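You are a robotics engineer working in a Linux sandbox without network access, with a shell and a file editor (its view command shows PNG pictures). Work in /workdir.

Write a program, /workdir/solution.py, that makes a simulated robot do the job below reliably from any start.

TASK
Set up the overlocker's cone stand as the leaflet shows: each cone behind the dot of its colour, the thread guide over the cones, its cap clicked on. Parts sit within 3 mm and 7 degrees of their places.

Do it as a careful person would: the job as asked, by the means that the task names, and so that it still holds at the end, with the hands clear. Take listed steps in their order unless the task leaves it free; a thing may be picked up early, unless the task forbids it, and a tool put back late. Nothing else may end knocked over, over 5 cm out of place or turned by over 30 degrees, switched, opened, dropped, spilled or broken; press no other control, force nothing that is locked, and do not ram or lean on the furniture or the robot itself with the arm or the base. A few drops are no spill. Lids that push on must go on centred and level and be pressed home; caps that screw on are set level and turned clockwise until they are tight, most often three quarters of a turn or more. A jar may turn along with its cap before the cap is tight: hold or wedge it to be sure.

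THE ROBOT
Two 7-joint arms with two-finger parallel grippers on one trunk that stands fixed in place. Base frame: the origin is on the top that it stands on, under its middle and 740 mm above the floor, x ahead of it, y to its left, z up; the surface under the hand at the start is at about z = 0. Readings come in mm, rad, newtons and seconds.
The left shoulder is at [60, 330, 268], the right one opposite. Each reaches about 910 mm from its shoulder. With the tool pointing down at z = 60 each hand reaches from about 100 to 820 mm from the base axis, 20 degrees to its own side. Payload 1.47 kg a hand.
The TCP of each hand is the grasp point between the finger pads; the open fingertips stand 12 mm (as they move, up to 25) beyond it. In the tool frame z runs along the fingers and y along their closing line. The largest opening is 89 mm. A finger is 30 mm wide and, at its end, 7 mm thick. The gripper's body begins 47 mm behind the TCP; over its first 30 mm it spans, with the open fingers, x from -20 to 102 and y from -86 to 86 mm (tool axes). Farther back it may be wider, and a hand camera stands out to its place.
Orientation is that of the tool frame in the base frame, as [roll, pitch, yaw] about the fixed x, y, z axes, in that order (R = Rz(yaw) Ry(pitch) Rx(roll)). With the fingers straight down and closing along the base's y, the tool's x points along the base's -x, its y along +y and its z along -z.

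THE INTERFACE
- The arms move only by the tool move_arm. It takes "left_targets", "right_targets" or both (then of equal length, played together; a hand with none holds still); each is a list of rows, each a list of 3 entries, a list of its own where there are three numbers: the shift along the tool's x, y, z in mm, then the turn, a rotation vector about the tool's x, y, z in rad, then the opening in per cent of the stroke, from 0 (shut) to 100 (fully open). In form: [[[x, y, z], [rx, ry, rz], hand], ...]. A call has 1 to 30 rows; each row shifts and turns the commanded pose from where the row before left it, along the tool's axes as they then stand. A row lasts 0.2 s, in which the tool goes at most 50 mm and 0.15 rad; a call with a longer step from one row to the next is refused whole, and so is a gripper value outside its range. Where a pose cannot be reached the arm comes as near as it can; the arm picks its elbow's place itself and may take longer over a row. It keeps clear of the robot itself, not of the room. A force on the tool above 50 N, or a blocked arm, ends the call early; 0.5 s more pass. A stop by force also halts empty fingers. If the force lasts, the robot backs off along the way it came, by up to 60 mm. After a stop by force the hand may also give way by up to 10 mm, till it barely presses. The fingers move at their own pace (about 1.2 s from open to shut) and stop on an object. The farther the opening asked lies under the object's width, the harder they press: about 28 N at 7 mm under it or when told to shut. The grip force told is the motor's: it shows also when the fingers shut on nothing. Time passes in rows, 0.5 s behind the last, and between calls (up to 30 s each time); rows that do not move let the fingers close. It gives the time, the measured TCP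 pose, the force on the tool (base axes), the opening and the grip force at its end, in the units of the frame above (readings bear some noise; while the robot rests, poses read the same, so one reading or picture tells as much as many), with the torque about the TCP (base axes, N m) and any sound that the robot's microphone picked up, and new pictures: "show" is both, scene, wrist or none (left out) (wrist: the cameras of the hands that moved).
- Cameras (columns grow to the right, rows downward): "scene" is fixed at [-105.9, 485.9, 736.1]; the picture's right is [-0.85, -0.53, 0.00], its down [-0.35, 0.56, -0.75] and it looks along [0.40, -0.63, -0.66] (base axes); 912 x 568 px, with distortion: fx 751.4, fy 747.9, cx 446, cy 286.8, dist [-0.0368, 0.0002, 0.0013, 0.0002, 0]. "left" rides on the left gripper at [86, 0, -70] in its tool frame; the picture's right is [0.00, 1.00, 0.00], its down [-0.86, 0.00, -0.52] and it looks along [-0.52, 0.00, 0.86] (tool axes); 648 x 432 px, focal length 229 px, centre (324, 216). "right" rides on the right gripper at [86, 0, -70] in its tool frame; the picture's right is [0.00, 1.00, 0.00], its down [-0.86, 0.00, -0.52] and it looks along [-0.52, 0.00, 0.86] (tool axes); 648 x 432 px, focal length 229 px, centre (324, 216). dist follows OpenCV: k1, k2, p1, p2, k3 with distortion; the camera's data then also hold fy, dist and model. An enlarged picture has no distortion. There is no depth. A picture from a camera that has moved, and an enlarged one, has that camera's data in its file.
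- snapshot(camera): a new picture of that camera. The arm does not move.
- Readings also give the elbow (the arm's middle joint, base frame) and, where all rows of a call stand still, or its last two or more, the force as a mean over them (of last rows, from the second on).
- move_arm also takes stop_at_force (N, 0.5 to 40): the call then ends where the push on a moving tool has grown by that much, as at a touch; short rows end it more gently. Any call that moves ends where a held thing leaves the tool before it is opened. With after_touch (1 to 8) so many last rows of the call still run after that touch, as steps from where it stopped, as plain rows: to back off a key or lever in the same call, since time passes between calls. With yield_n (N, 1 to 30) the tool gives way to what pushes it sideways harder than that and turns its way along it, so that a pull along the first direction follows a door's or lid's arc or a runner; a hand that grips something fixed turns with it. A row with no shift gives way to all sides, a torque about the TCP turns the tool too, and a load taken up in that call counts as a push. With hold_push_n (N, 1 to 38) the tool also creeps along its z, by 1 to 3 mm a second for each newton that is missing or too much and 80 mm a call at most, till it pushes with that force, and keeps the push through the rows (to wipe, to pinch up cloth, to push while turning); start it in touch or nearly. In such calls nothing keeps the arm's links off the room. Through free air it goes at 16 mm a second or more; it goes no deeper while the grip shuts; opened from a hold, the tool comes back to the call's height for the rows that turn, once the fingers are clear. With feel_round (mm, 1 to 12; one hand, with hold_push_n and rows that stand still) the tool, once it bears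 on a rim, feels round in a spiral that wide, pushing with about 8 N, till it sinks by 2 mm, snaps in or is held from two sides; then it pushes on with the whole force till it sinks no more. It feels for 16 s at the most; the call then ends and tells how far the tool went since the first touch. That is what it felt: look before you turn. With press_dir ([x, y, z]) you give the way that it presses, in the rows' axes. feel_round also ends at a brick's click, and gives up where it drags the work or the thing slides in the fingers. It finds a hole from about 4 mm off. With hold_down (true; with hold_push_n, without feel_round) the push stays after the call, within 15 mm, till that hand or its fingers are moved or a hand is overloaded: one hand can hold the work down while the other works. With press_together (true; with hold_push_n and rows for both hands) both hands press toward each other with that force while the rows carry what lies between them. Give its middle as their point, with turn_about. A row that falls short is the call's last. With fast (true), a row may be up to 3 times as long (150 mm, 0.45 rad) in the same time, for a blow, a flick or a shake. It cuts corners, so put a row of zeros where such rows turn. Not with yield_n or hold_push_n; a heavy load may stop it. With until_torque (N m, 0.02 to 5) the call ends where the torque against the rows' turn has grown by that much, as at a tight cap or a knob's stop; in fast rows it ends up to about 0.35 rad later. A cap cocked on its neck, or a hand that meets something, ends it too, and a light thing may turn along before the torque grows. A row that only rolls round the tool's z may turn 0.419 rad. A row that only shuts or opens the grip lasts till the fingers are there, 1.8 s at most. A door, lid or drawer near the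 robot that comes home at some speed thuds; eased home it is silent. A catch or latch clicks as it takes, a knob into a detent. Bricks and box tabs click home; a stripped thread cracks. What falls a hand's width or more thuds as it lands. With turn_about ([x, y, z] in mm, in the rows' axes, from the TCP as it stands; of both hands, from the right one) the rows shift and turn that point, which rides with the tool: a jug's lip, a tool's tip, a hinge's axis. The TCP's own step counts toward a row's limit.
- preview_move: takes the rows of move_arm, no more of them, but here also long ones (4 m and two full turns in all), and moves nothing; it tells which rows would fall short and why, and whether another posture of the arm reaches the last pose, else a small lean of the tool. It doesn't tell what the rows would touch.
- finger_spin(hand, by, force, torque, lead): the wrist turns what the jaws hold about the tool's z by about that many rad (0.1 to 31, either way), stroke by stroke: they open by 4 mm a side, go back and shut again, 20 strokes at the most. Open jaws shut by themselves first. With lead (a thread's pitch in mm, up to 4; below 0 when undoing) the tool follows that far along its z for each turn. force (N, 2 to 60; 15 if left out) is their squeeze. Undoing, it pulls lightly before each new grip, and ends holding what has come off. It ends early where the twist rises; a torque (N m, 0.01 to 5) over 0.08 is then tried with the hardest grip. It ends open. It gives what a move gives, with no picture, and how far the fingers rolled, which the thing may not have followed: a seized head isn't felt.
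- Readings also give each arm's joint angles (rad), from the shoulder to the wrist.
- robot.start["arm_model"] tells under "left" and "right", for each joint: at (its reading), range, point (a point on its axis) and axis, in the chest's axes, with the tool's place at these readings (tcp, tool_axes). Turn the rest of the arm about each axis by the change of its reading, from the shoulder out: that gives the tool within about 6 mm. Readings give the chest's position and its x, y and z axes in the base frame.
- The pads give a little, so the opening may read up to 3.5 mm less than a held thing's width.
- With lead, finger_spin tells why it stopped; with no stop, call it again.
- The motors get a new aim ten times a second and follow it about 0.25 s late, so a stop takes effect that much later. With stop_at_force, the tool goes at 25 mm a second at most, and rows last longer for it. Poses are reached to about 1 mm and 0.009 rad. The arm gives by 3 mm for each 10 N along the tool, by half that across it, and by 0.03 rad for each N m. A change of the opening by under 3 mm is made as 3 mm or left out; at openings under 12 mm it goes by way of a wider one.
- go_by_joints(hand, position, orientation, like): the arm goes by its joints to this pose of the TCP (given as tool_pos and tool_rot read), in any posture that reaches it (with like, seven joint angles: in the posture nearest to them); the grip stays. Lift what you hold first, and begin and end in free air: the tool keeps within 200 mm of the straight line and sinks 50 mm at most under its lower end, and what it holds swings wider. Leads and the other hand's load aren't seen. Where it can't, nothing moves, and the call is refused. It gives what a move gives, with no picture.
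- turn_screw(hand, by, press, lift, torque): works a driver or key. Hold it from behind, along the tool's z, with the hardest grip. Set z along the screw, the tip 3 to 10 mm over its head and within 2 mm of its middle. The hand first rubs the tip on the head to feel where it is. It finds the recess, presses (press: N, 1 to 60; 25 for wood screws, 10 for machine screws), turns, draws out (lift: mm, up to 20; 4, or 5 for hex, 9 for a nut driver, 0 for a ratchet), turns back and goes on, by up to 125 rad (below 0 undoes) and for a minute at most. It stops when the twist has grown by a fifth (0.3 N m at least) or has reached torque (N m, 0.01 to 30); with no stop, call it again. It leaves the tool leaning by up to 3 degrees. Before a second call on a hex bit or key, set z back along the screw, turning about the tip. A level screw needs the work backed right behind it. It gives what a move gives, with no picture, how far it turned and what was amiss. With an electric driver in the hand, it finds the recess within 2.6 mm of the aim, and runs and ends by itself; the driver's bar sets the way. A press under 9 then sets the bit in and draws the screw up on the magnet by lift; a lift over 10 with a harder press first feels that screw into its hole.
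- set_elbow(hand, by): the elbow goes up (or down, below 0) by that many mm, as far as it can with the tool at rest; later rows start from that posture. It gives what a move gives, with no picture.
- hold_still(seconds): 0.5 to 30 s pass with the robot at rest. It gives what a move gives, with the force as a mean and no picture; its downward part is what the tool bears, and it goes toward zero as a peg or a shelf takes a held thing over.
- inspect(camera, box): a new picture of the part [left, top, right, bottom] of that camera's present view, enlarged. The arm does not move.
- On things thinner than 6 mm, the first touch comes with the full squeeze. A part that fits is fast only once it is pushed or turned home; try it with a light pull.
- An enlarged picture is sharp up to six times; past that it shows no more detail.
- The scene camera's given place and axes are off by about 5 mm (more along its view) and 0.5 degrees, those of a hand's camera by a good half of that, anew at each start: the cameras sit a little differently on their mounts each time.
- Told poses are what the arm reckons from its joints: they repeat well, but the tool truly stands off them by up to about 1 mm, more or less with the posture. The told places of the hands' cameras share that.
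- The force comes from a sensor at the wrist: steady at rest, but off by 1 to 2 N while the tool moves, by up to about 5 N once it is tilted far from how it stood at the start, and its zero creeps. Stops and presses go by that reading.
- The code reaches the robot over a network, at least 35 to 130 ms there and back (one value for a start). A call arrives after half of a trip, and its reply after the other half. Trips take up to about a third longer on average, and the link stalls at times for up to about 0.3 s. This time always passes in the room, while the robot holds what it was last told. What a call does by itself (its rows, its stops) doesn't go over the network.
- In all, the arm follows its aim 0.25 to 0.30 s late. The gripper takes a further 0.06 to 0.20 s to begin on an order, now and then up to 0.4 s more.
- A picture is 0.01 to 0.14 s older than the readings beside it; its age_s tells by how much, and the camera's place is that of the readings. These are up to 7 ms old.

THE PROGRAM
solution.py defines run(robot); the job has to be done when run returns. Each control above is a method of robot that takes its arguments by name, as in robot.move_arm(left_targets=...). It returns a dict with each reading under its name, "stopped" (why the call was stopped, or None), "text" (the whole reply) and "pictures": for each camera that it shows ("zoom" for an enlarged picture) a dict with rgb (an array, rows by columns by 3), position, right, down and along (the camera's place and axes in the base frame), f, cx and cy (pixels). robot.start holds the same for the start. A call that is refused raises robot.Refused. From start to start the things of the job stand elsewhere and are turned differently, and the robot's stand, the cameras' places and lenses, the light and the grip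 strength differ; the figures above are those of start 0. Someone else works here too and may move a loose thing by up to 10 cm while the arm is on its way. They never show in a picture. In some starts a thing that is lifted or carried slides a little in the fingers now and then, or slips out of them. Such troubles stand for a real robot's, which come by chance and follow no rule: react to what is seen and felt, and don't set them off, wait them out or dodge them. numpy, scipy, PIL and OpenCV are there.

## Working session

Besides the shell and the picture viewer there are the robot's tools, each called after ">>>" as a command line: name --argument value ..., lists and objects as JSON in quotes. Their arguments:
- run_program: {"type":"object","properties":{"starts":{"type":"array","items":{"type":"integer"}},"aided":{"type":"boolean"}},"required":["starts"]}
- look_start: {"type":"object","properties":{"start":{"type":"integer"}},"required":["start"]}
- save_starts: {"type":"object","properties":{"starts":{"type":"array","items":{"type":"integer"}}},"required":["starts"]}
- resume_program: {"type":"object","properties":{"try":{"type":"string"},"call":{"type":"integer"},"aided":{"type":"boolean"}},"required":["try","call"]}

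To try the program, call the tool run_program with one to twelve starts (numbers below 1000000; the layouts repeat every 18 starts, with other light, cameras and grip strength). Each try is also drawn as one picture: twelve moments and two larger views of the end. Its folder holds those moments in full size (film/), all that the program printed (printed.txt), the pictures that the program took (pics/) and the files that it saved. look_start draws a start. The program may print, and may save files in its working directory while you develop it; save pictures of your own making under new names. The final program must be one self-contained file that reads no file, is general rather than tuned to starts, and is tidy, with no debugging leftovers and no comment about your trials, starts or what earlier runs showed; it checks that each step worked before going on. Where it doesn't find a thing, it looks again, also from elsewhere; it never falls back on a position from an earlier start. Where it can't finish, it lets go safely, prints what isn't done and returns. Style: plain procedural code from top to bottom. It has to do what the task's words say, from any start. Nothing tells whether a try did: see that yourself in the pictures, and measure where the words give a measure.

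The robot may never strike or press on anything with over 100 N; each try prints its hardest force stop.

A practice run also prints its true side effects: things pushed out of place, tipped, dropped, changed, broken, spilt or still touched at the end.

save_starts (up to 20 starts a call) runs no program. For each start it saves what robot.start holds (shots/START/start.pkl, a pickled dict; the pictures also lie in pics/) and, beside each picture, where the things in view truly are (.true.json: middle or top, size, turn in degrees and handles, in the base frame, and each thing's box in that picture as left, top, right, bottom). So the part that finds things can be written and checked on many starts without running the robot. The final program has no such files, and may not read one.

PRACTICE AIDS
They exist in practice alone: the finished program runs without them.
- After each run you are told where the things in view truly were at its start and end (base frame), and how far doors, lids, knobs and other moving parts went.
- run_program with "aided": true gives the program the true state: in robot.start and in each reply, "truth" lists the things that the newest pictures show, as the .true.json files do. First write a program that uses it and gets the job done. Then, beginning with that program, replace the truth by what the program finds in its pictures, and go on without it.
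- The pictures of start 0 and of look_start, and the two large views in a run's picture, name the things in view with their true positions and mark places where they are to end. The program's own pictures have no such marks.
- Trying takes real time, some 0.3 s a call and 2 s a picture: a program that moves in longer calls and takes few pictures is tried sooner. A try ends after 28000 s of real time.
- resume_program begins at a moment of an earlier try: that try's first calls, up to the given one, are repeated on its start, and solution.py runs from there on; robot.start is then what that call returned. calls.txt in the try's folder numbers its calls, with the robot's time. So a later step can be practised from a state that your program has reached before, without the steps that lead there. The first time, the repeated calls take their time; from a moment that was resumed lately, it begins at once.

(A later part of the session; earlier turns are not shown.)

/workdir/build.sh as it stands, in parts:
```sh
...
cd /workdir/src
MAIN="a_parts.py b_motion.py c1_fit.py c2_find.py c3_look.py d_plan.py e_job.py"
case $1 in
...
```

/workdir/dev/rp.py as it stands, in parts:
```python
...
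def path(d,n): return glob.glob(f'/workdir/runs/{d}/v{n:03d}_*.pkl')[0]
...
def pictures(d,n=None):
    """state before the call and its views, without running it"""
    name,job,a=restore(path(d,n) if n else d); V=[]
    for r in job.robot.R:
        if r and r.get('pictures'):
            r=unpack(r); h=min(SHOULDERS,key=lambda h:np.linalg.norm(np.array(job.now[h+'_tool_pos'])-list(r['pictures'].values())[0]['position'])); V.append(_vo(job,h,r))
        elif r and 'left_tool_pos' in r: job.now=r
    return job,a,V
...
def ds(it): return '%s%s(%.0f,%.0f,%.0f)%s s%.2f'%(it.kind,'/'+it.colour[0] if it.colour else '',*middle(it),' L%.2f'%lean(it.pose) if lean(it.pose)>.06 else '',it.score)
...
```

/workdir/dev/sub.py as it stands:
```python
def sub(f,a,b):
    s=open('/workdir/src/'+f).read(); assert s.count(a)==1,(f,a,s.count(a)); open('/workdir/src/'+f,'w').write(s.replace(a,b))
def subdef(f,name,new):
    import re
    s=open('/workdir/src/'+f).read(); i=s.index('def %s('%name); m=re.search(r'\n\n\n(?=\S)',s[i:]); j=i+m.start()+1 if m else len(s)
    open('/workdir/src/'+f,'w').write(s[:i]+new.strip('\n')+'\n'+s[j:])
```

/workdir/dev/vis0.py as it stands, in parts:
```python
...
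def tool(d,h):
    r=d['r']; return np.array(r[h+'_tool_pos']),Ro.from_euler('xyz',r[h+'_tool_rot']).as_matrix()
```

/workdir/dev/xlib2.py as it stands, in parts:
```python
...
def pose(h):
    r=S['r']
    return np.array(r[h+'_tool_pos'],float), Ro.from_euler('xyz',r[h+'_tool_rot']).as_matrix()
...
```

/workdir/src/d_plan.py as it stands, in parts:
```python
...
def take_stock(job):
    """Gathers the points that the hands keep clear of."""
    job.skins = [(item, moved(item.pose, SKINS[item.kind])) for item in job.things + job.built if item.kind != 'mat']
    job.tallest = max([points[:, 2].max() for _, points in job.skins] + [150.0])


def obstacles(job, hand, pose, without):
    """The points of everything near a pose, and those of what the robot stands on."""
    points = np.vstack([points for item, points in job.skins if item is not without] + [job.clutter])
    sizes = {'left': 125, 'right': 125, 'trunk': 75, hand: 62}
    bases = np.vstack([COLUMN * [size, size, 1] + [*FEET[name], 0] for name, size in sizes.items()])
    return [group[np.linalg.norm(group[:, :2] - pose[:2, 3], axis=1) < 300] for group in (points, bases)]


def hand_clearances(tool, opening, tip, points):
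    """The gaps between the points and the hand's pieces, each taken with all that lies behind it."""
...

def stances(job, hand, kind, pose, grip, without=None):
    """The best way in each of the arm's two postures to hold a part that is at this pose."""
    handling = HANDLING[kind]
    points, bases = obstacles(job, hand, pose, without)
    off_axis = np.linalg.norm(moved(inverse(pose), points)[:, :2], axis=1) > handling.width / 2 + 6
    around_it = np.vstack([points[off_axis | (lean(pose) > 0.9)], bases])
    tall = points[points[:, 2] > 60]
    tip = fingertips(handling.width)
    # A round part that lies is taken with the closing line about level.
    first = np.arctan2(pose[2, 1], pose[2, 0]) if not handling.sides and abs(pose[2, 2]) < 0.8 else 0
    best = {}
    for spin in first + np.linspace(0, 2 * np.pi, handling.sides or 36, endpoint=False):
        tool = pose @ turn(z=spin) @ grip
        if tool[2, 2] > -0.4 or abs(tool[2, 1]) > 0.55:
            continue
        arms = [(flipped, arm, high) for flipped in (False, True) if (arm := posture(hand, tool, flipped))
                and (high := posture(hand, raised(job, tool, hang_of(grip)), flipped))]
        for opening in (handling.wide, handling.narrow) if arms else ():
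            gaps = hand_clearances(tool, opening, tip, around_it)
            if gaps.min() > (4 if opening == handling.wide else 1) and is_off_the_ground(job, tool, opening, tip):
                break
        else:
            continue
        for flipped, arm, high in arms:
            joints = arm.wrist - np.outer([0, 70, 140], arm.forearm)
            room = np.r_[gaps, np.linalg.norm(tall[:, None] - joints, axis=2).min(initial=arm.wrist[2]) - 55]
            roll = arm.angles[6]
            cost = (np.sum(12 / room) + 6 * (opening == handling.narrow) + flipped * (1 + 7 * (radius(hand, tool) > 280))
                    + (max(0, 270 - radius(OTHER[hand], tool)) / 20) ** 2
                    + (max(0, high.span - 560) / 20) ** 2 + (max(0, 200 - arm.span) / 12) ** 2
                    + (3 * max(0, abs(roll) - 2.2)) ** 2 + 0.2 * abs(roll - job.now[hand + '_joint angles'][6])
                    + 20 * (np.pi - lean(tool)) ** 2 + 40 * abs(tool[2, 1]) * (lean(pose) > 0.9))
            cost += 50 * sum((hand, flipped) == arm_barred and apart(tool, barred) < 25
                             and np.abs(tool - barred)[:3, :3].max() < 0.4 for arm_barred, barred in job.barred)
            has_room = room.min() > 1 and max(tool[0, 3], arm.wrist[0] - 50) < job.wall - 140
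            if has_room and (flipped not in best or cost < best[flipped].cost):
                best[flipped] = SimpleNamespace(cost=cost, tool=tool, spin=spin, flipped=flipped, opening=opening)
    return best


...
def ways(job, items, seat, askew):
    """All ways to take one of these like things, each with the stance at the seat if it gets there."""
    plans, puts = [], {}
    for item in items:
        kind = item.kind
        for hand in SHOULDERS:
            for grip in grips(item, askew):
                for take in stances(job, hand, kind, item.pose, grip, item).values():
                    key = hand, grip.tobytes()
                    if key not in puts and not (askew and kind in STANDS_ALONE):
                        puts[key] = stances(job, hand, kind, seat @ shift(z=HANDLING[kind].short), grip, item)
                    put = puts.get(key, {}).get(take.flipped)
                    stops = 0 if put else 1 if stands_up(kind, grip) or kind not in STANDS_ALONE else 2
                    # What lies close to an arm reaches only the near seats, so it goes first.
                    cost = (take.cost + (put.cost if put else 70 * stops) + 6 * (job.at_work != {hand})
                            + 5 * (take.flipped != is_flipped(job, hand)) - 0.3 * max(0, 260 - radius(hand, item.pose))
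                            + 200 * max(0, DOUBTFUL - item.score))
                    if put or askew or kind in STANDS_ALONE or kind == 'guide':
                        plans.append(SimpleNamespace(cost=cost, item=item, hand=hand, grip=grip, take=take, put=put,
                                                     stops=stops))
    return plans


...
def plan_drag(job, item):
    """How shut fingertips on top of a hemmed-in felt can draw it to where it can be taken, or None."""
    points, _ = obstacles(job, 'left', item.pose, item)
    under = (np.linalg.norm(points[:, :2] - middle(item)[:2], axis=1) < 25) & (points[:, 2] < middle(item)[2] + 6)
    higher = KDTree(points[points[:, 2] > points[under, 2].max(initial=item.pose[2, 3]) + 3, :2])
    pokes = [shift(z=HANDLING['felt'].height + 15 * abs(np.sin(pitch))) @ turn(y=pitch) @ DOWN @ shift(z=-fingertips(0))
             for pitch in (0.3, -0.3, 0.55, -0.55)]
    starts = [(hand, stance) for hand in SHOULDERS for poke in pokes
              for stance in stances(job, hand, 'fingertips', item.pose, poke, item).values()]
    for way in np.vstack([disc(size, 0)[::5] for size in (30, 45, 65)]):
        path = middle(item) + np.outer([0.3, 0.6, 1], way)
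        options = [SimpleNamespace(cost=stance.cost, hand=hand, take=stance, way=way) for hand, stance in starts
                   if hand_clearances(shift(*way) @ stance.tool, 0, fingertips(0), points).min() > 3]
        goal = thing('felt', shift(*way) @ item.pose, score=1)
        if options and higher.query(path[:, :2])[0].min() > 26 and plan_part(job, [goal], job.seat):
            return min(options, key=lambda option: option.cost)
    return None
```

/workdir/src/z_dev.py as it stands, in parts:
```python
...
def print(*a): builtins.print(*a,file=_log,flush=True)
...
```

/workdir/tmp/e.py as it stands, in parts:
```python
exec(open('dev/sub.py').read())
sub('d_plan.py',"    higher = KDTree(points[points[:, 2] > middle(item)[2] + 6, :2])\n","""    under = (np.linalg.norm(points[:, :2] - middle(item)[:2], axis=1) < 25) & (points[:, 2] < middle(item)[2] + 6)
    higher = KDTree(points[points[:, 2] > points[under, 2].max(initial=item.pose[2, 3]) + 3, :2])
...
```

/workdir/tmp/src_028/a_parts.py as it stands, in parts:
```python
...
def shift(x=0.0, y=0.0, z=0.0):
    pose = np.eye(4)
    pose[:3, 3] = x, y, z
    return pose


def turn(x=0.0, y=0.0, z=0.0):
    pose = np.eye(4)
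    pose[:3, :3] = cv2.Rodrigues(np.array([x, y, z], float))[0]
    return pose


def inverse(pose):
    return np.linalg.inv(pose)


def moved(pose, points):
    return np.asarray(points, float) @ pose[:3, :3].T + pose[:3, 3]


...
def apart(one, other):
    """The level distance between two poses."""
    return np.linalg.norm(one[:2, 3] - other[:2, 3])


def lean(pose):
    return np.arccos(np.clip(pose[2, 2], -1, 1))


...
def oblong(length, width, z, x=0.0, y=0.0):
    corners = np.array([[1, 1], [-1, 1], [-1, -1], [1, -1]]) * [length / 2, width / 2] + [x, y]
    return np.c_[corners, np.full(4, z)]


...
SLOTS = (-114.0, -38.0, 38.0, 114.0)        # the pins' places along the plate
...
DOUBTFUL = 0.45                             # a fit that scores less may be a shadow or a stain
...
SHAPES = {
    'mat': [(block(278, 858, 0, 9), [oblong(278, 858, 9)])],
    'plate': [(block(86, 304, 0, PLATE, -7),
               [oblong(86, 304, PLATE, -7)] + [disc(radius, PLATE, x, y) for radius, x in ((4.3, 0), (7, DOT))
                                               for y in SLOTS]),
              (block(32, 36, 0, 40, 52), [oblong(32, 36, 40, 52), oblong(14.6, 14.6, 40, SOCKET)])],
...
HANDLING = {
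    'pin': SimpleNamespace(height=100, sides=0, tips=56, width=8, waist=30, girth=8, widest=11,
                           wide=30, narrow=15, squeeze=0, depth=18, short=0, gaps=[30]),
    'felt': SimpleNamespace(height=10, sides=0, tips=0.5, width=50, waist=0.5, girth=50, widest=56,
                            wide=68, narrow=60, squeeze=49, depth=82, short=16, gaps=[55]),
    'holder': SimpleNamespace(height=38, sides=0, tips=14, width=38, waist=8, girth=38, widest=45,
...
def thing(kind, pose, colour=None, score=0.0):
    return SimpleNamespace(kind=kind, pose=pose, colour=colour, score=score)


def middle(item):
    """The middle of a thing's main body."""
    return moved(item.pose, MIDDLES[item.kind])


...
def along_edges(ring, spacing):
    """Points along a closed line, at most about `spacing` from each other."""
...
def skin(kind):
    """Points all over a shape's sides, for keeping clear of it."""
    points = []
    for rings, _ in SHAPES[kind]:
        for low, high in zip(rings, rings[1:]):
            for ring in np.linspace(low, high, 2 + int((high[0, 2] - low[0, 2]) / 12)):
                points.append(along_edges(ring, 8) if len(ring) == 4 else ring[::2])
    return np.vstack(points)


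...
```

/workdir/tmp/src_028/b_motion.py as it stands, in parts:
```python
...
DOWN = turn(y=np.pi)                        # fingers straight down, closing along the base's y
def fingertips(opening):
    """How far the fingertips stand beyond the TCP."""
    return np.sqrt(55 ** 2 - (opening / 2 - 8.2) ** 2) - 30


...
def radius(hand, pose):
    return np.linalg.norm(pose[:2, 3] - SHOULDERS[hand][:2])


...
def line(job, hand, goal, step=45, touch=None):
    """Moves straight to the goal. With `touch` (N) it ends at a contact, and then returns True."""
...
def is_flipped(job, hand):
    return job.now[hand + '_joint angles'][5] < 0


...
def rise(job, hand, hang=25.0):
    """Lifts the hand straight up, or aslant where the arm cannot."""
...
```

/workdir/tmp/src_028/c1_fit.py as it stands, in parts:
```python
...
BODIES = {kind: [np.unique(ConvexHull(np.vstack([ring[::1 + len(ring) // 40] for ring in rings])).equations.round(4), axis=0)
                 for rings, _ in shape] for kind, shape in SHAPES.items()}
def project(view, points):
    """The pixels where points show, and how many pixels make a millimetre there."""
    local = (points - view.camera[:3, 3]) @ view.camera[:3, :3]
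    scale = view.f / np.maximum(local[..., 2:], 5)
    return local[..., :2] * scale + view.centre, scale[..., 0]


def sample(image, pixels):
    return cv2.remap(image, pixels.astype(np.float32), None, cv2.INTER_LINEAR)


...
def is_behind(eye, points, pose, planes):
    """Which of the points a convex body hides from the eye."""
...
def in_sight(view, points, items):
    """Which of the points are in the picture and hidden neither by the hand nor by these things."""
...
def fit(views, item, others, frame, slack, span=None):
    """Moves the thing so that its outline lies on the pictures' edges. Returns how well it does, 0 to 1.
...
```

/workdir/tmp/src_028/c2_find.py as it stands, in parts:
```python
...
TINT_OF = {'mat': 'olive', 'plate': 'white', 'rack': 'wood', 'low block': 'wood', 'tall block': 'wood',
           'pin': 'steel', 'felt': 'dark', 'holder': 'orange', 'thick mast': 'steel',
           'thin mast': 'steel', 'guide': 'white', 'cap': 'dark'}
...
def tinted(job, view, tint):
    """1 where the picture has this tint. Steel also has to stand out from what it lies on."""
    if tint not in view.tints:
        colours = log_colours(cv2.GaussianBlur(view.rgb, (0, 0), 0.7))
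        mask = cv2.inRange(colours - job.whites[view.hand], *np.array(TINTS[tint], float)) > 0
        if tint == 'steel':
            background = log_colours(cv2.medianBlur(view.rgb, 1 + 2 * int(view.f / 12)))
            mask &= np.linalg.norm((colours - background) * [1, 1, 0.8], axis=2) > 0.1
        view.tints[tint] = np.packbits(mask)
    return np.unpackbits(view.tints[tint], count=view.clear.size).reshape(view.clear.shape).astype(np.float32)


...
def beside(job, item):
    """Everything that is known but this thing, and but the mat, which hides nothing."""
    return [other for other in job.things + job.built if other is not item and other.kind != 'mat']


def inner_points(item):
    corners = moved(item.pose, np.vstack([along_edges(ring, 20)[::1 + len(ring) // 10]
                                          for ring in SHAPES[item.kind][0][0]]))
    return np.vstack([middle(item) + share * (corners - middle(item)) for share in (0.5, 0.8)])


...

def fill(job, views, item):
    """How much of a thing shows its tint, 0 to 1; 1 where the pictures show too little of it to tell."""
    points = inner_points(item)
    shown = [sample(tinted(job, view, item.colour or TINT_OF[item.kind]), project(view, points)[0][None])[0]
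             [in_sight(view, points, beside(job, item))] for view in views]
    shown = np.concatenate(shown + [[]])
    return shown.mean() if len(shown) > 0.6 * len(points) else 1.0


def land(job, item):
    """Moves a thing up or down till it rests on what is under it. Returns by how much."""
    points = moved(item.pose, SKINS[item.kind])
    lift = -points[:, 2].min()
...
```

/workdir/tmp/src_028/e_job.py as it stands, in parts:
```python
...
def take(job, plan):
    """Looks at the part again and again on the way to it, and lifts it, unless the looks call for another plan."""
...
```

```bash
cd /workdir && cat src/e_job.py src/z_dev.py src/z_rec.py
```

```text
# ---------------------------------------------------------------- taking and placing a part

def is_holding(job, hand, kind):
    narrowest = max(2.5, HANDLING[kind].width - 9)
    return job.now[hand + '_gripper_force'] > 1.5 and narrowest < job.now[hand + '_grip_width'] < HANDLING[kind].widest


def let_go(job, hand, opening):
    job.held = None
    set_fingers(job, hand, opening)


def take(job, plan):
    """Looks at the part again and again on the way to it, and lifts it, unless the looks call for another plan."""
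    hand, handling = plan.hand, HANDLING[plan.item.kind]
    job.trying = (hand, plan.take.flipped), plan.take.tool
    travel(job, hand, raised(job, plan.take.tool), plan.take.flipped)
    job.opening[hand] = handling.wide
    if not look_again(job, plan):
        return
    item = plan.item
    if not in_reach(job, hand, plan.take.tool):
        job.barred.append(job.trying)
        return
    standoff = fingertips(handling.width) - moved(inverse(plan.grip), CORNERS[item.kind])[:, 2].min()
    # From close by, a cap that lies can look like one that stands; from high above it does not.
    for height in [standoff + 200] * (item.kind == 'cap' and plan.stops == 0) + [standoff + 50]:
        line(job, hand, shift(z=height) @ plan.take.tool)
        if not measure_loose(job, hand, item):
            raise Mishap('it is not where it was seen')
        fresh = stances(job, hand, item.kind, item.pose, plan.grip, item).get(plan.take.flipped)
        if not fresh or fresh.cost > plan.take.cost + 15 or np.abs(fresh.tool - plan.take.tool)[:3, :3].max() > 0.45:
            rise(job, hand)
            return
    plan.take, tool = fresh, fresh.tool
    line(job, hand, tool @ shift(z=-standoff - 12))
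    if fresh.opening != handling.wide:
        set_fingers(job, hand, fresh.opening)
    # The fingers feel for the ground beside a thing that lies on it.
    lying = 0.9 < lean(item.pose) < 2.3
    line(job, hand, shift(z=-2 * lying) @ tool, step=3 if lying else 5, touch=4 if lying else 6)
    if tool_pose(job, hand)[2, 3] > tool[2, 3] + 3:
        raise Mishap('the fingers met something on the way down')
    set_fingers(job, hand, handling.squeeze if plan.put else max(0, handling.squeeze - 3))
    job.now = job.robot.hold_still(seconds=1.2)
    if not is_holding(job, hand, item.kind):
        raise Mishap('the fingers did not close on it as they should')
    forget(job, item)
    job.held, job.tries = plan, 0
    if line(job, hand, job.aim[hand] @ shift(z=-28), step=5, touch=12):
        job.held = None
        raise Mishap('it does not come free')
    rise(job, hand, hang_of(plan.grip))


def drag_out(job, item):
    """Draws a felt that leaves the fingers no room into the open. Returns False if there is no way to."""
    forget(job, item)
    take_stock(job)
    plan = plan_drag(job, item)
    job.things.append(item)
    if plan is None:
        return False
    hand, tool = plan.hand, plan.take.tool
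    job.trying, job.opening[hand] = ((hand, plan.take.flipped), tool), 40
    travel(job, hand, raised(job, tool), plan.take.flipped)
    line(job, hand, shift(z=100) @ tool)
    seen = middle(item)
    if measure_loose(job, hand, item) and np.linalg.norm(middle(item) - seen) < 6:
        set_fingers(job, hand, 0)
        line(job, hand, shift(z=15) @ tool)
        line(job, hand, shift(z=-8) @ tool, step=3, touch=4)
        line(job, hand, shift(*plan.way + [0, 0, -3]) @ job.aim[hand], step=4, touch=12)
        item.pose = shift(*plan.way) @ item.pose
        line(job, hand, shift(z=90) @ job.aim[hand])
        set_fingers(job, hand, 40)
        measure_loose(job, hand, item)
    rise(job, hand)
    return True


def carry(job, plan, pose):
    """Brings the held part over a pose. Returns the stance there."""
    take_stock(job)
    put = stances(job, plan.hand, plan.item.kind, pose, plan.grip).get(plan.take.flipped)
    if put is None:
        raise Mishap('the hand has no room there')
    job.trying = (plan.hand, put.flipped), put.tool
    travel(job, plan.hand, raised(job, put.tool, hang_of(plan.grip)), put.flipped)
    return put


def set_down(job, plan, pose):
    """Lowers the held part till it rests at this pose, and lets it go."""
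    hand, kind = plan.hand, plan.item.kind
    put = carry(job, plan, pose)
    pose = pose @ turn(z=put.spin)
    line(job, hand, shift(z=50) @ pose @ plan.grip)
    measure_grip(job, plan)
    if lean(pose) < 0.5 and any(apart(home, pose) < 6 for home in homes(job, kind)) and kind != 'guide':
        ease_in(job, hand, kind, pose, plan.grip)
    else:
        line(job, hand, shift(z=35) @ pose @ plan.grip)
        line(job, hand, shift(z=-3) @ pose @ plan.grip, step=3, touch=3)
    let_go(job, hand, put.opening)
    job.things.append(thing(kind, pose, plan.item.colour, DOUBTFUL))
    take_stock(job)
    rise(job, hand)


def put_back(job, plan):
    """Sets the held part down where it came from, or else on a clear piece of the mat."""
    kind, pose = plan.item.kind, plan.item.pose
    rise(job, plan.hand, hang_of(plan.grip))
    take_stock(job)
    if job.tries > 3 or plan.take.flipped not in stances(job, plan.hand, kind, pose, plan.grip):
        rests = rests_in(kind, plan.grip) + [np.eye(4)]
        pose = next(clear_places(job, plan, rests, job.aim[plan.hand]), [pose])[0]
    set_down(job, plan, pose)


def ease_in(job, hand, kind, seat, grip):
    """Lowers the held part into its seat by feel. Returns whether it went all the way."""
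    handling = HANDLING[kind]
    mouth, bottom = handling.depth, handling.short

    def height():
        return (inverse(seat) @ tool_pose(job, hand) @ inverse(grip))[2, 3]

    def lower(to, step):
        way = seat[:3, 2] * (to - (inverse(seat) @ job.aim[hand] @ inverse(grip))[2, 3])
        return line(job, hand, shift(*way) @ job.aim[hand], step, touch=5)

    line(job, hand, seat @ shift(z=mouth + 7) @ grip)
    if lower(mouth - 12, 1.5) and height() > mouth - 6:
        press(job, hand, seat, 9, feel_round=4)
        if height() > mouth - 4:
            return False
    for _ in range(4):
        if height() < bottom + 10 or not lower(bottom + 6, 5):
            if not lower(bottom if bottom else -6, 2):
                return True
        if height() < bottom + 3:
            return True
        press(job, hand, seat, 10, seconds=0.8, yield_n=2)
    return height() < bottom + 3


def click_on(job, hand, seat):
    """Presses the held cap till it snaps. Returns whether it did."""
    for force in (16, 26):
        if 'snap' not in job.heard:
            press(job, hand, seat, force, seconds=1.6)
    return 'snap' in job.heard


def true_up(job, plan, slot, spin):
    """Centres a held cone, which has play on its holder, now that it shows right beside the plate."""
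    for _ in range(2):
        measure_grip(job, plan)
        measure_seat(job, plan, slot)
        goal = job.seat @ spin @ plan.grip
        if apart(goal, tool_pose(job, plan.hand)) < 0.9:
            return
        line(job, plan.hand, shift(z=5) @ goal, step=3, touch=6)
        line(job, plan.hand, shift(z=-4) @ goal, step=1.5, touch=4)


def count_in(job, placed, slot):
    forget(job, placed)
    job.built.append(placed)
    job.fitted[placed.kind, slot] = placed
    if slot == len(SLOTS) - 1 or placed.kind == 'cone':
        for item in like_things(job):
            forget(job, item)
    take_stock(job)


def put_in(job, plan, slot):
    """Carries the held part to its seat, fits it, lets go, and looks whether it sits there."""
    hand, kind = plan.hand, plan.item.kind
    handling = HANDLING[kind]
    put = carry(job, plan, job.seat @ shift(z=handling.short))
    spin = turn(z=put.spin)
    # The guide's arm would hide the mast from the camera, so that look is from one side.
    aside = 35 if kind == 'guide' else 0
    job.heard = ''
    for attempt in range(2):
        for gap in handling.gaps:
            line(job, hand, job.seat @ spin @ shift(0, aside, handling.depth + gap) @ plan.grip)
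            measure_grip(job, plan, attempt + job.tries > 0)
            measure_seat(job, plan, slot)
        if aside or plan.grip[2, 2] > -0.98:
            line(job, hand, job.seat @ spin @ shift(z=handling.depth + 25) @ plan.grip)
        is_in = ease_in(job, hand, kind, job.seat @ spin, plan.grip)
        if kind == 'cap':
            is_in = 'snap' in job.heard or is_in and click_on(job, hand, job.seat)
        if is_in:
            break
        line(job, hand, shift(z=handling.depth + 15) @ job.aim[hand])
    else:
        raise Mishap('it does not go into its seat')
    if kind == 'cone':
        true_up(job, plan, slot, spin)
    let_go(job, hand, put.opening)
    placed = thing(kind, job.seat, plan.item.colour)
    top = job.seat[2, 3] + max(handling.height, handling.depth)
    line(job, hand, shift(z=top + 65 - job.aim[hand][2, 3]) @ job.aim[hand])
    if not sits(job, hand, placed) and kind != 'cap':
        raise Mishap('it does not sit in its place')
    count_in(job, placed, slot)
    rise(job, hand)


def recover(job):
    """Gets the hands clear after a mishap.

    A part that is still held is kept for another try or two and then put back; one that got away
    is looked for.
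    """
    kind, plan = job.wanted[0], job.held
    job.aim = {hand: tool_pose(job, hand) for hand in SHOULDERS}
    if plan and not is_holding(job, plan.hand, kind):
        job.held = job.trying = None
    if job.trying:
        job.barred.append(job.trying)
        job.trying = None
    if job.held:
        job.tries += 1
        rise(job, plan.hand, hang_of(plan.grip))
        if job.tries >= 3:
            put_back(job, plan)
        return
    for hand in job.at_work:
        let_go(job, hand, max(job.opening[hand], HANDLING[kind].narrow))
        rise(job, hand)
    look_around(job, min(job.at_work))


def advance(job, slot):
    """Takes the wanted part one stage nearer to its seat. Returns False if there is no way to."""
    items = like_things(job)
    for item in items:
        is_there = np.linalg.norm(item.pose[:3, 3] - job.seat[:3, 3]) < (12 if item.kind == 'guide' else 4)
        if is_there and lean(item.pose) < 0.15 and item.score > 0.48 and item.kind != 'cap':
            count_in(job, item, slot)
            return True
    if not job.held:
        take_stock(job)
        fallen = [item for item in items if lean(item.pose) > 0.9 or item.pose[2, 3] > 25]
        in_the_way = [item for item in fallen if apart(item.pose, job.seat) < 60]
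        plan = plan_part(job, fallen, job.seat) or plan_part(job, in_the_way or items, job.seat)
        if plan is None:
            return any(drag_out(job, item) for item in in_the_way or items if item.kind == 'felt')
        take(job, plan)
    if job.held and job.held.put:
        put_in(job, job.held, slot)
    elif job.held:
        set_down(job, job.held, job.held.stop)
    return True


def fit_part(job, kind, slot):
    """Gets one part into its place, trying afresh after each mishap. Returns whether it is there."""
    job.wanted = kind, job.dots[slot] if kind == 'cone' else None
    job.seat, job.barred, job.trying = seat_of(job, kind, slot), [], None
    surveys, troubled = 0, False
    for _ in range(36):
        try:
            if troubled:
                recover(job)
            troubled = False
            if not advance(job, slot):
                surveys += 1
                if surveys > 4:
                    break
                for item in like_things(job):
                    forget(job, item)
                    job.refuted.append(item)
                job.refuted = job.refuted * (surveys != 3)
                survey(job, surveys)
        except (Mishap, job.robot.Refused) as mishap:
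            print(f'{kind} {slot + 1}: {mishap}')
            troubled = True
        if (kind, slot) in job.fitted:
            return True
    return False


def stand_clear(job):
    """Puts back what is still held and takes the hands out of the way."""
    for _ in range(3):
        try:
            job.aim = {hand: tool_pose(job, hand) for hand in SHOULDERS}
            if job.held:
                job.tries += 2
                put_back(job, job.held)
            for hand in job.at_work:
                set_fingers(job, hand, max(job.opening[hand], 30))
                rise(job, hand)
                park(job, hand)
            return
        except (Mishap, job.robot.Refused) as mishap:
            print(f'standing clear: {mishap}')


STEPS = ([(kind, slot) for kind in ('pin', 'felt', 'holder', 'cone') for slot in range(4)]
         + [(kind, 0) for kind in ('thick mast', 'thin mast', 'guide', 'cap')])


def run(robot):
    job = SimpleNamespace(robot=robot, now=robot.start, heard='', at_work=set(SHOULDERS), held=None, tries=0,
                          things=[], built=[], fitted={}, refuted=[], clutter=np.zeros((0, 3)), tallest=180.0,
                          wanted=None, seat=None, wall=None, lenses={}, whites={}, opening={hand: STROKE for hand in SHOULDERS},
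                          mounts={hand: np.eye(4) for hand in SHOULDERS})
    job.aim = {hand: tool_pose(job, hand) for hand in SHOULDERS}
    to_do = list(STEPS)
    try:
        get_bearings(job)
        while to_do and fit_part(job, *to_do[0]):
            to_do.pop(0)
    except (Mishap, robot.Refused) as mishap:
        print(mishap)
    stand_clear(job)
    if to_do:
        print('Not done:', ', '.join(f'{kind} {slot + 1}' for kind, slot in to_do))
    else:
        print('The cone stand is set up.')


# ---- dev wrapper
import builtins,traceback,time
_log=open('log.txt','w')
np.set_printoptions(precision=1,suppress=True,linewidth=200)
def print(*a): builtins.print(*a,file=_log,flush=True)
_KNOWN=('time','text','pictures','truth','arm_model','stopped','head pan, tilt')
class _Spy:
    def __init__(s,r): s.r=r; s.n=0; s.start=r.start; s.Refused=r.Refused
    def __getattr__(s,name):
        def f(**k):
            s.n+=1; h=k.get('hand') or k.get('camera') or ('left' if 'left_targets' in k else 'right')
            try: r=getattr(s.r,name)(**k)
            except s.r.Refused as e: _REP.append(None); print('#%d REFUSED'%s.n,name,str(e)[:200],np.array(k.get('position',0))); raise
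            _REP.append(_pack(r))
            if name=='preview_move':
                if 'every row' not in r['text']: print('#%d preview'%s.n,r['text'][:250])
            elif name not in('snapshot','inspect','hold_still'):
                ex={a:b for a,b in r.items() if not a.startswith(('left_','right_','chest','right joints','left joints','stopped in')) and a not in _KNOWN}
                opt={a:b for a,b in k.items() if a in('stop_at_force','hold_push_n','feel_round','yield_n')}
                print('   #%d %.0fs %s %s'%(s.n,r['time'],h[0],'J' if name=='go_by_joints' else 'm'),np.array(r[h+'_tool_pos']),'F',np.array(r[h+'_contact_force']),'w',r[h+'_grip_width'],r[h+'_gripper_force'],list(opt.values()) or '',np.array(r[h+'_joint angles']) if name=='go_by_joints' else '',(r['stopped'] or '')[:90].replace('the force on the tool changed by as much as was asked','touch'),ex or '')
            return r
        return f
_run,_take,_fit,_carry=run,take,fit_part,carry
def take(job,plan):
    print(' take',_d(plan.item),plan.hand,'cost %.0f'%plan.cost,'flip',plan.take.flipped,'put' if plan.put else 'stop %s L%.1f'%(plan.stop[:3,3],lean(plan.stop)),'toollean %.2f pitch %.2f'%(np.pi-lean(plan.take.tool),np.arctan2(-plan.grip[0,2],-plan.grip[2,2])))
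    return _take(job,plan)
_DROPS=set(); _drag=drag_out
def drag_out(job,item): print(' DRAG',_d(item)); r=_drag(job,item); print(' dragged',r); return r
def carry(job,plan,pose):
    key=(plan.item.kind,sum(k==plan.item.kind for k,_ in job.fitted))
    for mode in ('way','seat'):
      if key+(mode,) in _DROPS and plan.put:
        _DROPS.discard(key+(mode,)); hand=plan.hand; goal=raised(job,plan.put.tool,hang_of(plan.grip))
        if mode=='way':
            try: swing(job,hand,arc(hand,job.aim[hand],goal,plan.take.flipped,5)[_RNG.integers(0,4)],plan.take.flipped)
            except Mishap: pass
        else:
            _carry(job,plan,pose); line(job,hand,shift(_RNG.normal(0,10),_RNG.uniform(-45,45),-20)@job.aim[hand])
        job.held=None; job.opening[hand]=HANDLING[key[0]].wide
        line(job,hand,shift(*_RNG.normal(0,20 if mode=='way' else 2,2))@job.aim[hand]@turn(0,*_RNG.normal(0,.12 if mode=='way' else .03,2)),step=6 if mode=='way' else .7); job.held=plan; print('INJECTED DROP',key,mode,job.aim[hand][:3,3]); raise Mishap('it slipped out of the fingers')
    return _carry(job,plan,pose)
def fit_part(job,kind,slot):
    print('==',kind,slot,'real %.0f cpu %.0f'%(time.time()-_T0,time.process_time())); return _fit(job,kind,slot)
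def run(robot):
    global _RNG
    _RNG=np.random.default_rng(int(robot.start['pictures']['left']['rgb'].sum()))
    if INJECT: _DROPS.update(INJECT(_RNG))
    try: _run(_Spy(robot))
    except Exception: print('CRASH',traceback.format_exc())
INJECT=None


# ---- dev recording
import pickle,time,copy
_REP=[]; _N=[0]; _T0=time.time()
def _pack(r):
    r=dict(r)
    if r.get('pictures'): r['pictures']={k:dict(p,rgb=cv2.imencode('.png',p['rgb'],[cv2.IMWRITE_PNG_COMPRESSION,1])[1]) for k,p in r['pictures'].items()}
    return r
def _state(job):
    s=SimpleNamespace(**{k:v for k,v in vars(job).items() if k not in('robot','skins','lenses','now')})
    s.now={k:v for k,v in job.now.items() if k!='pictures'}
    s.lenses={h:SimpleNamespace(f=v.f,centre=v.centre,on_tool=v.on_tool,rgb=np.zeros((432,648,0))) for h,v in job.lenses.items()}
    return s
def _d(it): return '%s%s(%.0f,%.0f,%.0f)%s s%.2f'%(it.kind,'/'+it.colour[0] if it.colour else '',*middle(it),' L%.2f'%lean(it.pose) if lean(it.pose)>.06 else '',it.score)
def _rv(T): return (Rotation.from_matrix(T[:3,:3]).as_rotvec()*100).round(1)
def _recorded(name):
    f=globals()[name]
    def g(job,*a):
        _N[0]+=1; n=_N[0]; before=pickle.dumps((_state(job),a)); _REP.clear(); old=list(job.things); t0=time.process_time()
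        g0=a[0].grip if name=='measure_grip' else None; s0=job.seat; p0=a[1].pose if name in('measure_loose','sits') else None
        out=None
        try: out=f(job,*a); return out
        finally:
            pickle.dump(dict(name=name,before=before,replies=list(_REP),start=_pack(job.robot.start) if name=='get_bearings' else None),open('v%03d_%s.pkl'%(n,name),'wb'))
            if name=='measure_grip': d=inverse(g0)@a[0].grip; m='d %s r %s s%.2f'%(d[:3,3],_rv(d),_S[0])
            elif name=='measure_seat': d=inverse(s0)@seat_of(job,a[0].item.kind,a[1]); m='d %s r %s s%s'%(d[:3,3],_rv(d),['%.2f'%s for s in _S[::-1][:2]])
            elif p0 is not None: d=inverse(p0)@a[1].pose; m='%s d %s r %s %s'%(_d(a[1]),d[:3,3],_rv(d),out)
            else: m=' '.join(['-'+_d(i) for i in old if not any(i is j for j in job.things)]+['+'+_d(i) for i in job.things if not any(i is j for j in old)])
            if name in('measure_loose','sits','measure_grip','look_around','survey'):
                T=[t for r in _REP if r for t in (r.get('truth') or [])]; w=job.wanted
                T={tuple(t['centre']):t for t in T if _NAME[w[0]] in t['name'] and (not w[1] or w[1] in t['name'])}
                it=a[1] if p0 is not None else thing(w[0],tool_pose(job,a[0].hand)@inverse(a[0].grip)) if name=='measure_grip' else None
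                if it and T:
                    c=moved(it.pose,(CORNERS[it.kind].min(axis=0)+CORNERS[it.kind].max(axis=0))/2); t=min(T.values(),key=lambda t:np.linalg.norm(c-t['centre']))
                    m+=' ERR %s tilt %.0f/%s'%(c-t['centre'],np.degrees(lean(it.pose)),t['tilt'])
                    if name=='sits': m+=' TRUE %s'%(list(map(int,t['centre'])),)
                elif T: m+=' TRUE '+' '.join('%s/%s'%(tuple(map(int,k)),t['tilt']) for k,t in T.items() if not any(b.kind==w[0] and np.linalg.norm(middle(b)[:2]-k[:2])<8 for b in job.built))
            if name=='get_bearings': m+=' BUILT '+' '.join(_d(i) for i in job.built)+' %s %s'%(getattr(job,'dots',''),{h:M[:3,3] for h,M in job.mounts.items()})
            print('  v%03d %s [%.0fs] %s'%(n,name,time.process_time()-t0,m)); _S.clear()
    globals()[name]=g
_NAME={'pin':'spool pin','felt':'felt','holder':'holder','cone':'overlock cone','thick mast':'thick','thin mast':'thin','guide':'guide','cap':'cap'}
_S=[]; _fit0=fit
def fit(*a,**k):
    s=_fit0(*a,**k); _S.append(s); return s
for _n in 'get_bearings survey look_around look_again measure_loose measure_grip measure_seat sits'.split(): _recorded(_n)
```

```bash
cd /workdir && cat dev/rp.py && cat dev/sub.py && cat dev/sum.sh && ls -d */ && ls tries 2>/dev/null | tail -30; nproc; free -m
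```

```text
"""replay harness: job,args,views=replay('runs/021_start48',29)"""
import pickle,glob,os,sys,time,numpy as np,cv2
from types import SimpleNamespace as NS
np.set_printoptions(precision=1,suppress=True,linewidth=200)
for _f in 'a_parts b_motion c1_fit c2_find c3_look d_plan e_job'.split(): exec(compile(open(f'/workdir/src/{_f}.py').read(),_f,'exec'),globals())
class Ref(Exception): pass
def unpack(r):
    if r and r.get('pictures'): r=dict(r,pictures={k:dict(p,rgb=cv2.imdecode(p['rgb'],1)) for k,p in r['pictures'].items()})
    return r
class Fake:
    Refused=Ref
    def __init__(s,R,start): s.R=list(R); s.start=unpack(start)
    def __getattr__(s,name):
        def f(**k):
            r=s.R.pop(0)
            if r is None: raise Ref()
            return unpack(r)
        return f
VIEWS=[]; _vo=view_of
def view_of(*a): v=_vo(*a); VIEWS.append(v); return v
def path(d,n): return glob.glob(f'/workdir/runs/{d}/v{n:03d}_*.pkl')[0]
def restore(f):
    r=pickle.load(open(f,'rb')); job,a=pickle.loads(r['before']); job.robot=Fake(r['replies'],r['start']); VIEWS.clear()
    if not hasattr(job,'whites'): job.whites={}
    for i in job.built:
        if i.kind=='block': i.kind='low block'
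    if job.built: take_stock(job)
    return r['name'],job,a
def replay(d,n=None):
    name,job,a=restore(path(d,n) if n else d); out=globals()[name](job,*a); return job,a,list(VIEWS),out
def pictures(d,n=None):
    """state before the call and its views, without running it"""
    name,job,a=restore(path(d,n) if n else d); V=[]
    for r in job.robot.R:
        if r and r.get('pictures'):
            r=unpack(r); h=min(SHOULDERS,key=lambda h:np.linalg.norm(np.array(job.now[h+'_tool_pos'])-list(r['pictures'].values())[0]['position'])); V.append(_vo(job,h,r))
        elif r and 'left_tool_pos' in r: job.now=r
    return job,a,V
def draw(view,items,others=[],img=None,col=(0,255,255)):
    img=view.rgb[...,::-1].copy() if img is None else img
    for it in items:
        p,_=outline(view,it,[o for o in others if o is not it])
        for u in project(view,p)[0]: cv2.circle(img,tuple(int(round(x*16)) for x in u),14,col,-1,cv2.LINE_AA,4)
    return img
def sheet(ims,cols,scale=1,out='/workdir/tmp/m.png'):
    ims=[cv2.resize(im,(int(648*scale),int(432*scale)),interpolation=cv2.INTER_AREA) for im in ims]
    while len(ims)%cols: ims.append(ims[0]*0)
    cv2.imwrite(out,np.vstack([np.hstack(ims[i:i+cols]) for i in range(0,len(ims),cols)]))
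def label(im,s): cv2.putText(im,s,(5,26),0,0.9,(255,0,255),2); return im
def ds(it): return '%s%s(%.0f,%.0f,%.0f)%s s%.2f'%(it.kind,'/'+it.colour[0] if it.colour else '',*middle(it),' L%.2f'%lean(it.pose) if lean(it.pose)>.06 else '',it.score)
def rv(T): return (Rotation.from_matrix(T[:3,:3]).as_rotvec()*100).round(1)
_restore0=restore
def restore(f):
    name,job,a=_restore0(f); m='/workdir/tmp/mounts_%s.pkl'%f.split('/')[-2]
    if name!='get_bearings' and os.path.exists(m): job.mounts=pickle.load(open(m,'rb'))
    return name,job,a
_restore1=restore
def restore(f):
    name,job,a=_restore1(f)
    if name!='get_bearings' and not getattr(job,'wall',None): job.wall=job.plate.pose[0,3]+481; job.mat.pose=job.plate.pose@shift(75,0,0); job.mat.pose[2,3]=0
    return name,job,a
def sub(f,a,b):
    s=open('/workdir/src/'+f).read(); assert s.count(a)==1,(f,a,s.count(a)); open('/workdir/src/'+f,'w').write(s.replace(a,b))
def subdef(f,name,new):
    import re
    s=open('/workdir/src/'+f).read(); i=s.index('def %s('%name); m=re.search(r'\n\n\n(?=\S)',s[i:]); j=i+m.start()+1 if m else len(s)
    open('/workdir/src/'+f,'w').write(s[:i]+new.strip('\n')+'\n'+s[j:])
#!/bin/bash
# sum.sh RUN : mishaps and endings per start
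for d in /workdir/runs/$1_*; do echo "=== $(basename $d) $(grep -c '^ take' $d/log.txt) takes, last: $(grep '^==' $d/log.txt | tail -1)"
grep -v '^   #' $d/log.txt | grep -v 'REFUSED\|look_again\| take\|measure_seat\|measure_grip\|measure_loose.*True\|sits.*True\|^==\|get_bearings\|preview' | cut -c1-${2:-170} | uniq -c | awk '{ if ($1==1) $1=""; print }' | head -${3:-14}; done
__pycache__/
dev/
pics/
runs/
shots/
src/
start0/
tmp/
2
               total        used        free      shared  buff/cache   available
Mem:            3984         377        3532          13         325        3607
Swap:              0           0           0
```

```bash
cd /workdir && export OMP_NUM_THREADS=1 OPENBLAS_NUM_THREADS=1 && cat > dev/t_fill.py <<'EOF'
exec(open('/workdir/dev/rp.py').read())
import collections
R=collections.defaultdict(list)
def ip(item,shares):
    corners = moved(item.pose, np.vstack([along_edges(ring, 20)[::1 + len(ring) // 10] for ring in SHAPES[item.kind][0][0]]))
    return np.vstack([middle(item) + share * (corners - middle(item)) for share in shares])
_t=tinted
def t2(job,view,tint):
    m=_t(job,view,tint)
    return np.maximum(m,(view.rgb.min(axis=2)>225)).astype(np.float32) if tint=='white' else m
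for run in sys.argv[1:]:
  for f in sorted(glob.glob(f'/workdir/runs/{run}_*/v*_look_again.pkl')):
    d=f.split('/')[-2]; n=int(os.path.basename(f)[1:4])
    job,a,V=pictures(d,n)
    spot=middle(a[0].item)
    for it in job.things:
        if TINT_OF.get(it.kind)=='steel' or np.abs(middle(it)-spot)[:2].max()>200: continue
        tinted=_t; inner_points=lambda i:ip(i,(0.5,0.8)); f0=fill(job,V,it)
        tinted=t2; inner_points=lambda i:ip(i,(0.62,0.85)); f1=fill(job,V,it)
        R[it.kind].append((f0,f1))
        if min(f0,f1)<0.45:
            tr=thing(it.kind,it.pose,it.colour); s=fit(V,tr,beside(job,it),shift(*middle(it)),(3,3,.4,.008,.008,.02),(6,6,0))
            print(d,n,ds(it),'%.2f %.2f edge %.2f'%(f0,f1,s))
for k,v in R.items(): print(k,len(v),np.percentile(np.array(v)*100,[1,5,20,50],axis=0).T)
EOF
python3 dev/t_fill.py 028 029 2>&1 | tail -90
```

```text
029_start100 43 cone/r(321,44,60) s0.57 0.22 0.30 edge 0.77
029_start100 66 cone/g(331,143,60) s0.51 0.26 0.43 edge 0.50
029_start103 64 guide(388,-200,26) s0.61 0.19 1.00 edge 0.61
029_start94 60 cone/y(422,44,60) s0.59 0.27 0.37 edge 0.78
029_start96 174 cone/y(421,244,60) s0.54 0.22 0.37 edge 0.72
cone 278 [[26.8 72.9 85.5 91.8]
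 [41.7 75.4 81.5 86.2]]
guide 186 [[78.7 90.9 95.7 97.5]
 [78.9 88.4 95.  97.6]]
holder 221 [[ 94.6  95.8  97.4 100. ]
 [ 96.1  97.1  99.1 100. ]]
felt 359 [[ 89.5  99.7 100.  100. ]
 [ 80.7  97.5 100.  100. ]]
cap 29 [[76.4 78.  82.2 90.6]
 [68.9 70.5 77.2 85.6]]
```

```bash
cd /workdir && export OMP_NUM_THREADS=1 OPENBLAS_NUM_THREADS=1 && cp -r src tmp/src_029 && cat > tmp/ed1.py <<'EOF'
exec(open('dev/sub.py').read())
subdef('c2_find.py','fill','''
def fill(job, views, item):
    """How much of a thing shows its tint, 0 to 1; 1 where the pictures show too little of it to tell."""
    points, count, shown = inner_points(item), 0, []
    for view in views:
        seen = in_sight(view, points, beside(job, item))
        count += seen.sum()
        if item.kind == 'cone':                 # its tube is of another colour
            seen &= ~is_behind(view.camera[:3, 3], points, item.pose, BODIES['cone'][1])
        shown += list(sample(tinted(job, view, item.colour or TINT_OF[item.kind]), project(view, points)[0][None])[0, seen])
    return np.mean(shown) if shown and count > 0.6 * len(points) else 1.0
''')
sub('c2_find.py',"""        if tint == 'steel':
            background""","""        if tint == 'white':
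            mask |= view.rgb.min(axis=2) > 225
        if tint == 'steel':
            background""")
# skins with end faces
sub('a_parts.py','''    """Points all over a shape's sides, for keeping clear of it."""
    points = []
    for rings, _ in SHAPES[kind]:
''','''    """Points all over a shape's sides and wide round ends, for keeping clear of it."""
    points = []
    for rings, _ in SHAPES[kind]:
        points += [ring[::4] * [0.55, 0.55, 1] for ring in (rings[0], rings[-1]) if len(ring) > 4 and ring[0, 0] > 20]
''')
# stances
sub('d_plan.py','''def stances(job, hand, kind, pose, grip, without=None):
    """The best way in each of the arm's two postures to hold a part that is at this pose."""
    handling = HANDLING[kind]
    points, bases = obstacles(job, hand, pose, without)
    off_axis = np.linalg.norm(moved(inverse(pose), points)[:, :2], axis=1) > handling.width / 2 + 6
    around_it = np.vstack([points[off_axis | (lean(pose) > 0.9)], bases])
''','''def stances(job, hand, kind, pose, grip, without=None, near=None):
    """The best way in each of the arm's two postures to hold a part that is at this pose.

    With `near`, only ways in which the tool is turned about like that pose count.
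    """
    handling = HANDLING[kind]
    points, bases = obstacles(job, hand, pose, without)
    # What an upright part stands on or in stays between the fingers.
    off_axis = np.linalg.norm(moved(inverse(pose), points)[:, :2], axis=1) > handling.width / 2 + 6
    around_it = np.vstack([points[off_axis | (lean(pose) > 0.1)], bases])
''')
sub('d_plan.py','''        if tool[2, 2] > -0.4 or abs(tool[2, 1]) > 0.55:
            continue
''','''        if tool[2, 2] > -0.4 or abs(tool[2, 1]) > 0.55 or near is not None and np.abs(tool - near)[:3, :3].max() > 0.45:
            continue
''')
sub('d_plan.py','''        for opening in (handling.wide, handling.narrow) if arms else ():
            gaps = hand_clearances(tool, opening, tip, around_it)
''','''        way_down = [shift(z=z) @ tool for z in (0, 30, 60, 100, 150)[:1 if tool[2, 2] < -0.98 else 5]]
        for opening in (handling.wide, handling.narrow) if arms else ():
            gaps = np.min([hand_clearances(above, opening, tip, around_it) for above in way_down], axis=0)
''')
sub('d_plan.py','''            cost += 50 * sum((hand''','''            cost += 40 * sum((hand''')
sub('d_plan.py','''                    # What lies close to an arm reaches only the near seats, so it goes first.
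                    cost = (take.cost + (put.cost if put else 70 * stops) + 6 * (job.at_work != {hand})
                            + 5 * (take.flipped != is_flipped(job, hand)) - 0.3 * max(0, 260 - radius(hand, item.pose))
                            + 200 * max(0, DOUBTFUL - item.score))
''','''                    cost = (take.cost + (put.cost if put else 70 * stops) + 6 * (job.at_work != {hand})
                            + 5 * (take.flipped != is_flipped(job, hand)) + 200 * max(0, DOUBTFUL - item.score))
''')
sub('e_job.py','''        fresh = stances(job, hand, item.kind, item.pose, plan.grip, item).get(plan.take.flipped)
        if not fresh or fresh.cost > plan.take.cost + 15 or np.abs(fresh.tool - plan.take.tool)[:3, :3].max() > 0.45:
            rise(job, hand)
''','''        fresh = stances(job, hand, item.kind, item.pose, plan.grip, item, plan.take.tool).get(plan.take.flipped)
        if not fresh or fresh.cost > plan.take.cost + 15:
            job.barred.append(job.trying)
            rise(job, hand)
''')
sub('e_job.py','''    if line(job, hand, job.aim[hand] @ shift(z=-28), step=5, touch=12):''','''    if line(job, hand, shift(z=28) @ job.aim[hand], step=5, touch=12):''')
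sub('e_job.py','''    if slot == len(SLOTS) - 1 or placed.kind == 'cone':
''','''    if placed.kind == 'cone' or all((placed.kind, other) in job.fitted for other in range(len(SLOTS))):
''')
sub('e_job.py','''STEPS = ([(kind, slot) for kind in ('pin', 'felt', 'holder', 'cone') for slot in range(4)]
''','''# Each row is filled from the end that is farther from where its parts lie, so that nothing is carried over it.
STEPS = ([(kind, slot) for kind, order in (('pin', 1), ('felt', -1), ('holder', -1), ('cone', 1)) for slot in range(4)[::order]]
''')
# never take what is threaded on a pin
sub('e_job.py','''        take_stock(job)
        fallen =''','''        take_stock(job)
        items = [item for item in items if not is_threaded(job, item)]
        fallen =''')
sub('e_job.py','''def advance(job, slot):''','''def is_threaded(job, item):
    """Whether a felt has fallen onto a pin; the pin would come up with it."""
    return item.kind == 'felt' and any(apart(pin.pose, item.pose) < 8 for pin in job.built if pin.kind == 'pin')


def advance(job, slot):''')
# drag with a corner in the hole
sub('d_plan.py','''    """How shut fingertips on top of a hemmed-in felt can draw it to where it can be taken, or None."""''',
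 '''    """How a corner of the shut fingertips in a hemmed-in felt's hole can draw it to where it can be taken, or None."""''')
sub('d_plan.py','''    pokes = [shift(z=HANDLING['felt'].height + 15 * abs(np.sin(pitch))) @ turn(y=pitch) @ DOWN @ shift(z=-fingertips(0))
             for pitch in (0.3, -0.3, 0.55, -0.55)]
''','''    pokes = [shift(z=HANDLING['felt'].height) @ turn(0.35 * side, pitch) @ DOWN
             @ shift(15 * np.sign(pitch), 6 * side, -fingertips(0)) for pitch in (0.35, -0.35, 0.55) for side in (1, -1)]
''')
# steep felts
sub('c2_find.py','''RESTS = {'pin': [1.571], 'holder\'''','''RESTS = {'pin': [1.571], 'felt': [0, 1.571], 'holder\'''')
EOF
python3 tmp/ed1.py && python3 - <<'EOF'
exec(open('/workdir/dev/rp.py').read())
for pitch in (0.35,-0.35,0.55):
  for side in (1,-1):
    T=shift(z=10) @ turn(0.35 * side, pitch) @ DOWN @ shift(15 * np.sign(pitch), 6 * side, -fingertips(0))
    print(pitch,side,moved(T,oblong(30,12,fingertips(0)))[:,2],moved(T,oblong(30,12,fingertips(0)))[:,:2].ravel())
EOF
cat dev/t4.py
```

```text
0.35 1 [24.1 14.  10.  20.1] [-27.5   9.5   0.7  11.3   0.    0.  -28.2  -1.8]
0.35 -1 [20.1 10.  14.  24.1] [-28.2   1.8   0.    0.    0.7 -11.3 -27.5  -9.5]
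-0.35 1 [14.  24.1 20.1 10. ] [-0.7 11.3 27.5  9.5 28.2 -1.8  0.   0. ]
-0.35 -1 [10.  20.1 24.1 14. ] [  0.    0.   28.2   1.8  27.5  -9.5  -0.7 -11.3]
0.55 1 [29.3 13.9 10.  25.4] [-24.5   8.5   1.1  11.3   0.    0.  -25.6  -2.8]
0.55 -1 [25.4 10.  13.9 29.3] [-25.6   2.8   0.    0.    1.1 -11.3 -24.5  -8.5]
"""t4.py RUN:n,n : replay and overlay"""
exec(open('/workdir/dev/rp.py').read())
ims=[]
for arg in sys.argv[1:]:
    d,ns=arg.split(':')
    for n in map(int,ns.split(',')):
        t=time.time(); job,a,V,out=replay(d,n); im=(255*(V[0].rgb[...,::-1]/255.)**0.6).astype(np.uint8).copy(); it=a[1]
        print(d,n,ds(it),out,'%.1fs'%(time.time()-t))
        ims.append(label(draw(V[0],[it],[it]+beside(job,it),im),d[-3:]+' %d s%.2f L%.2f'%(n,it.score,lean(it.pose))))
sheet(ims,4,0.7)
```

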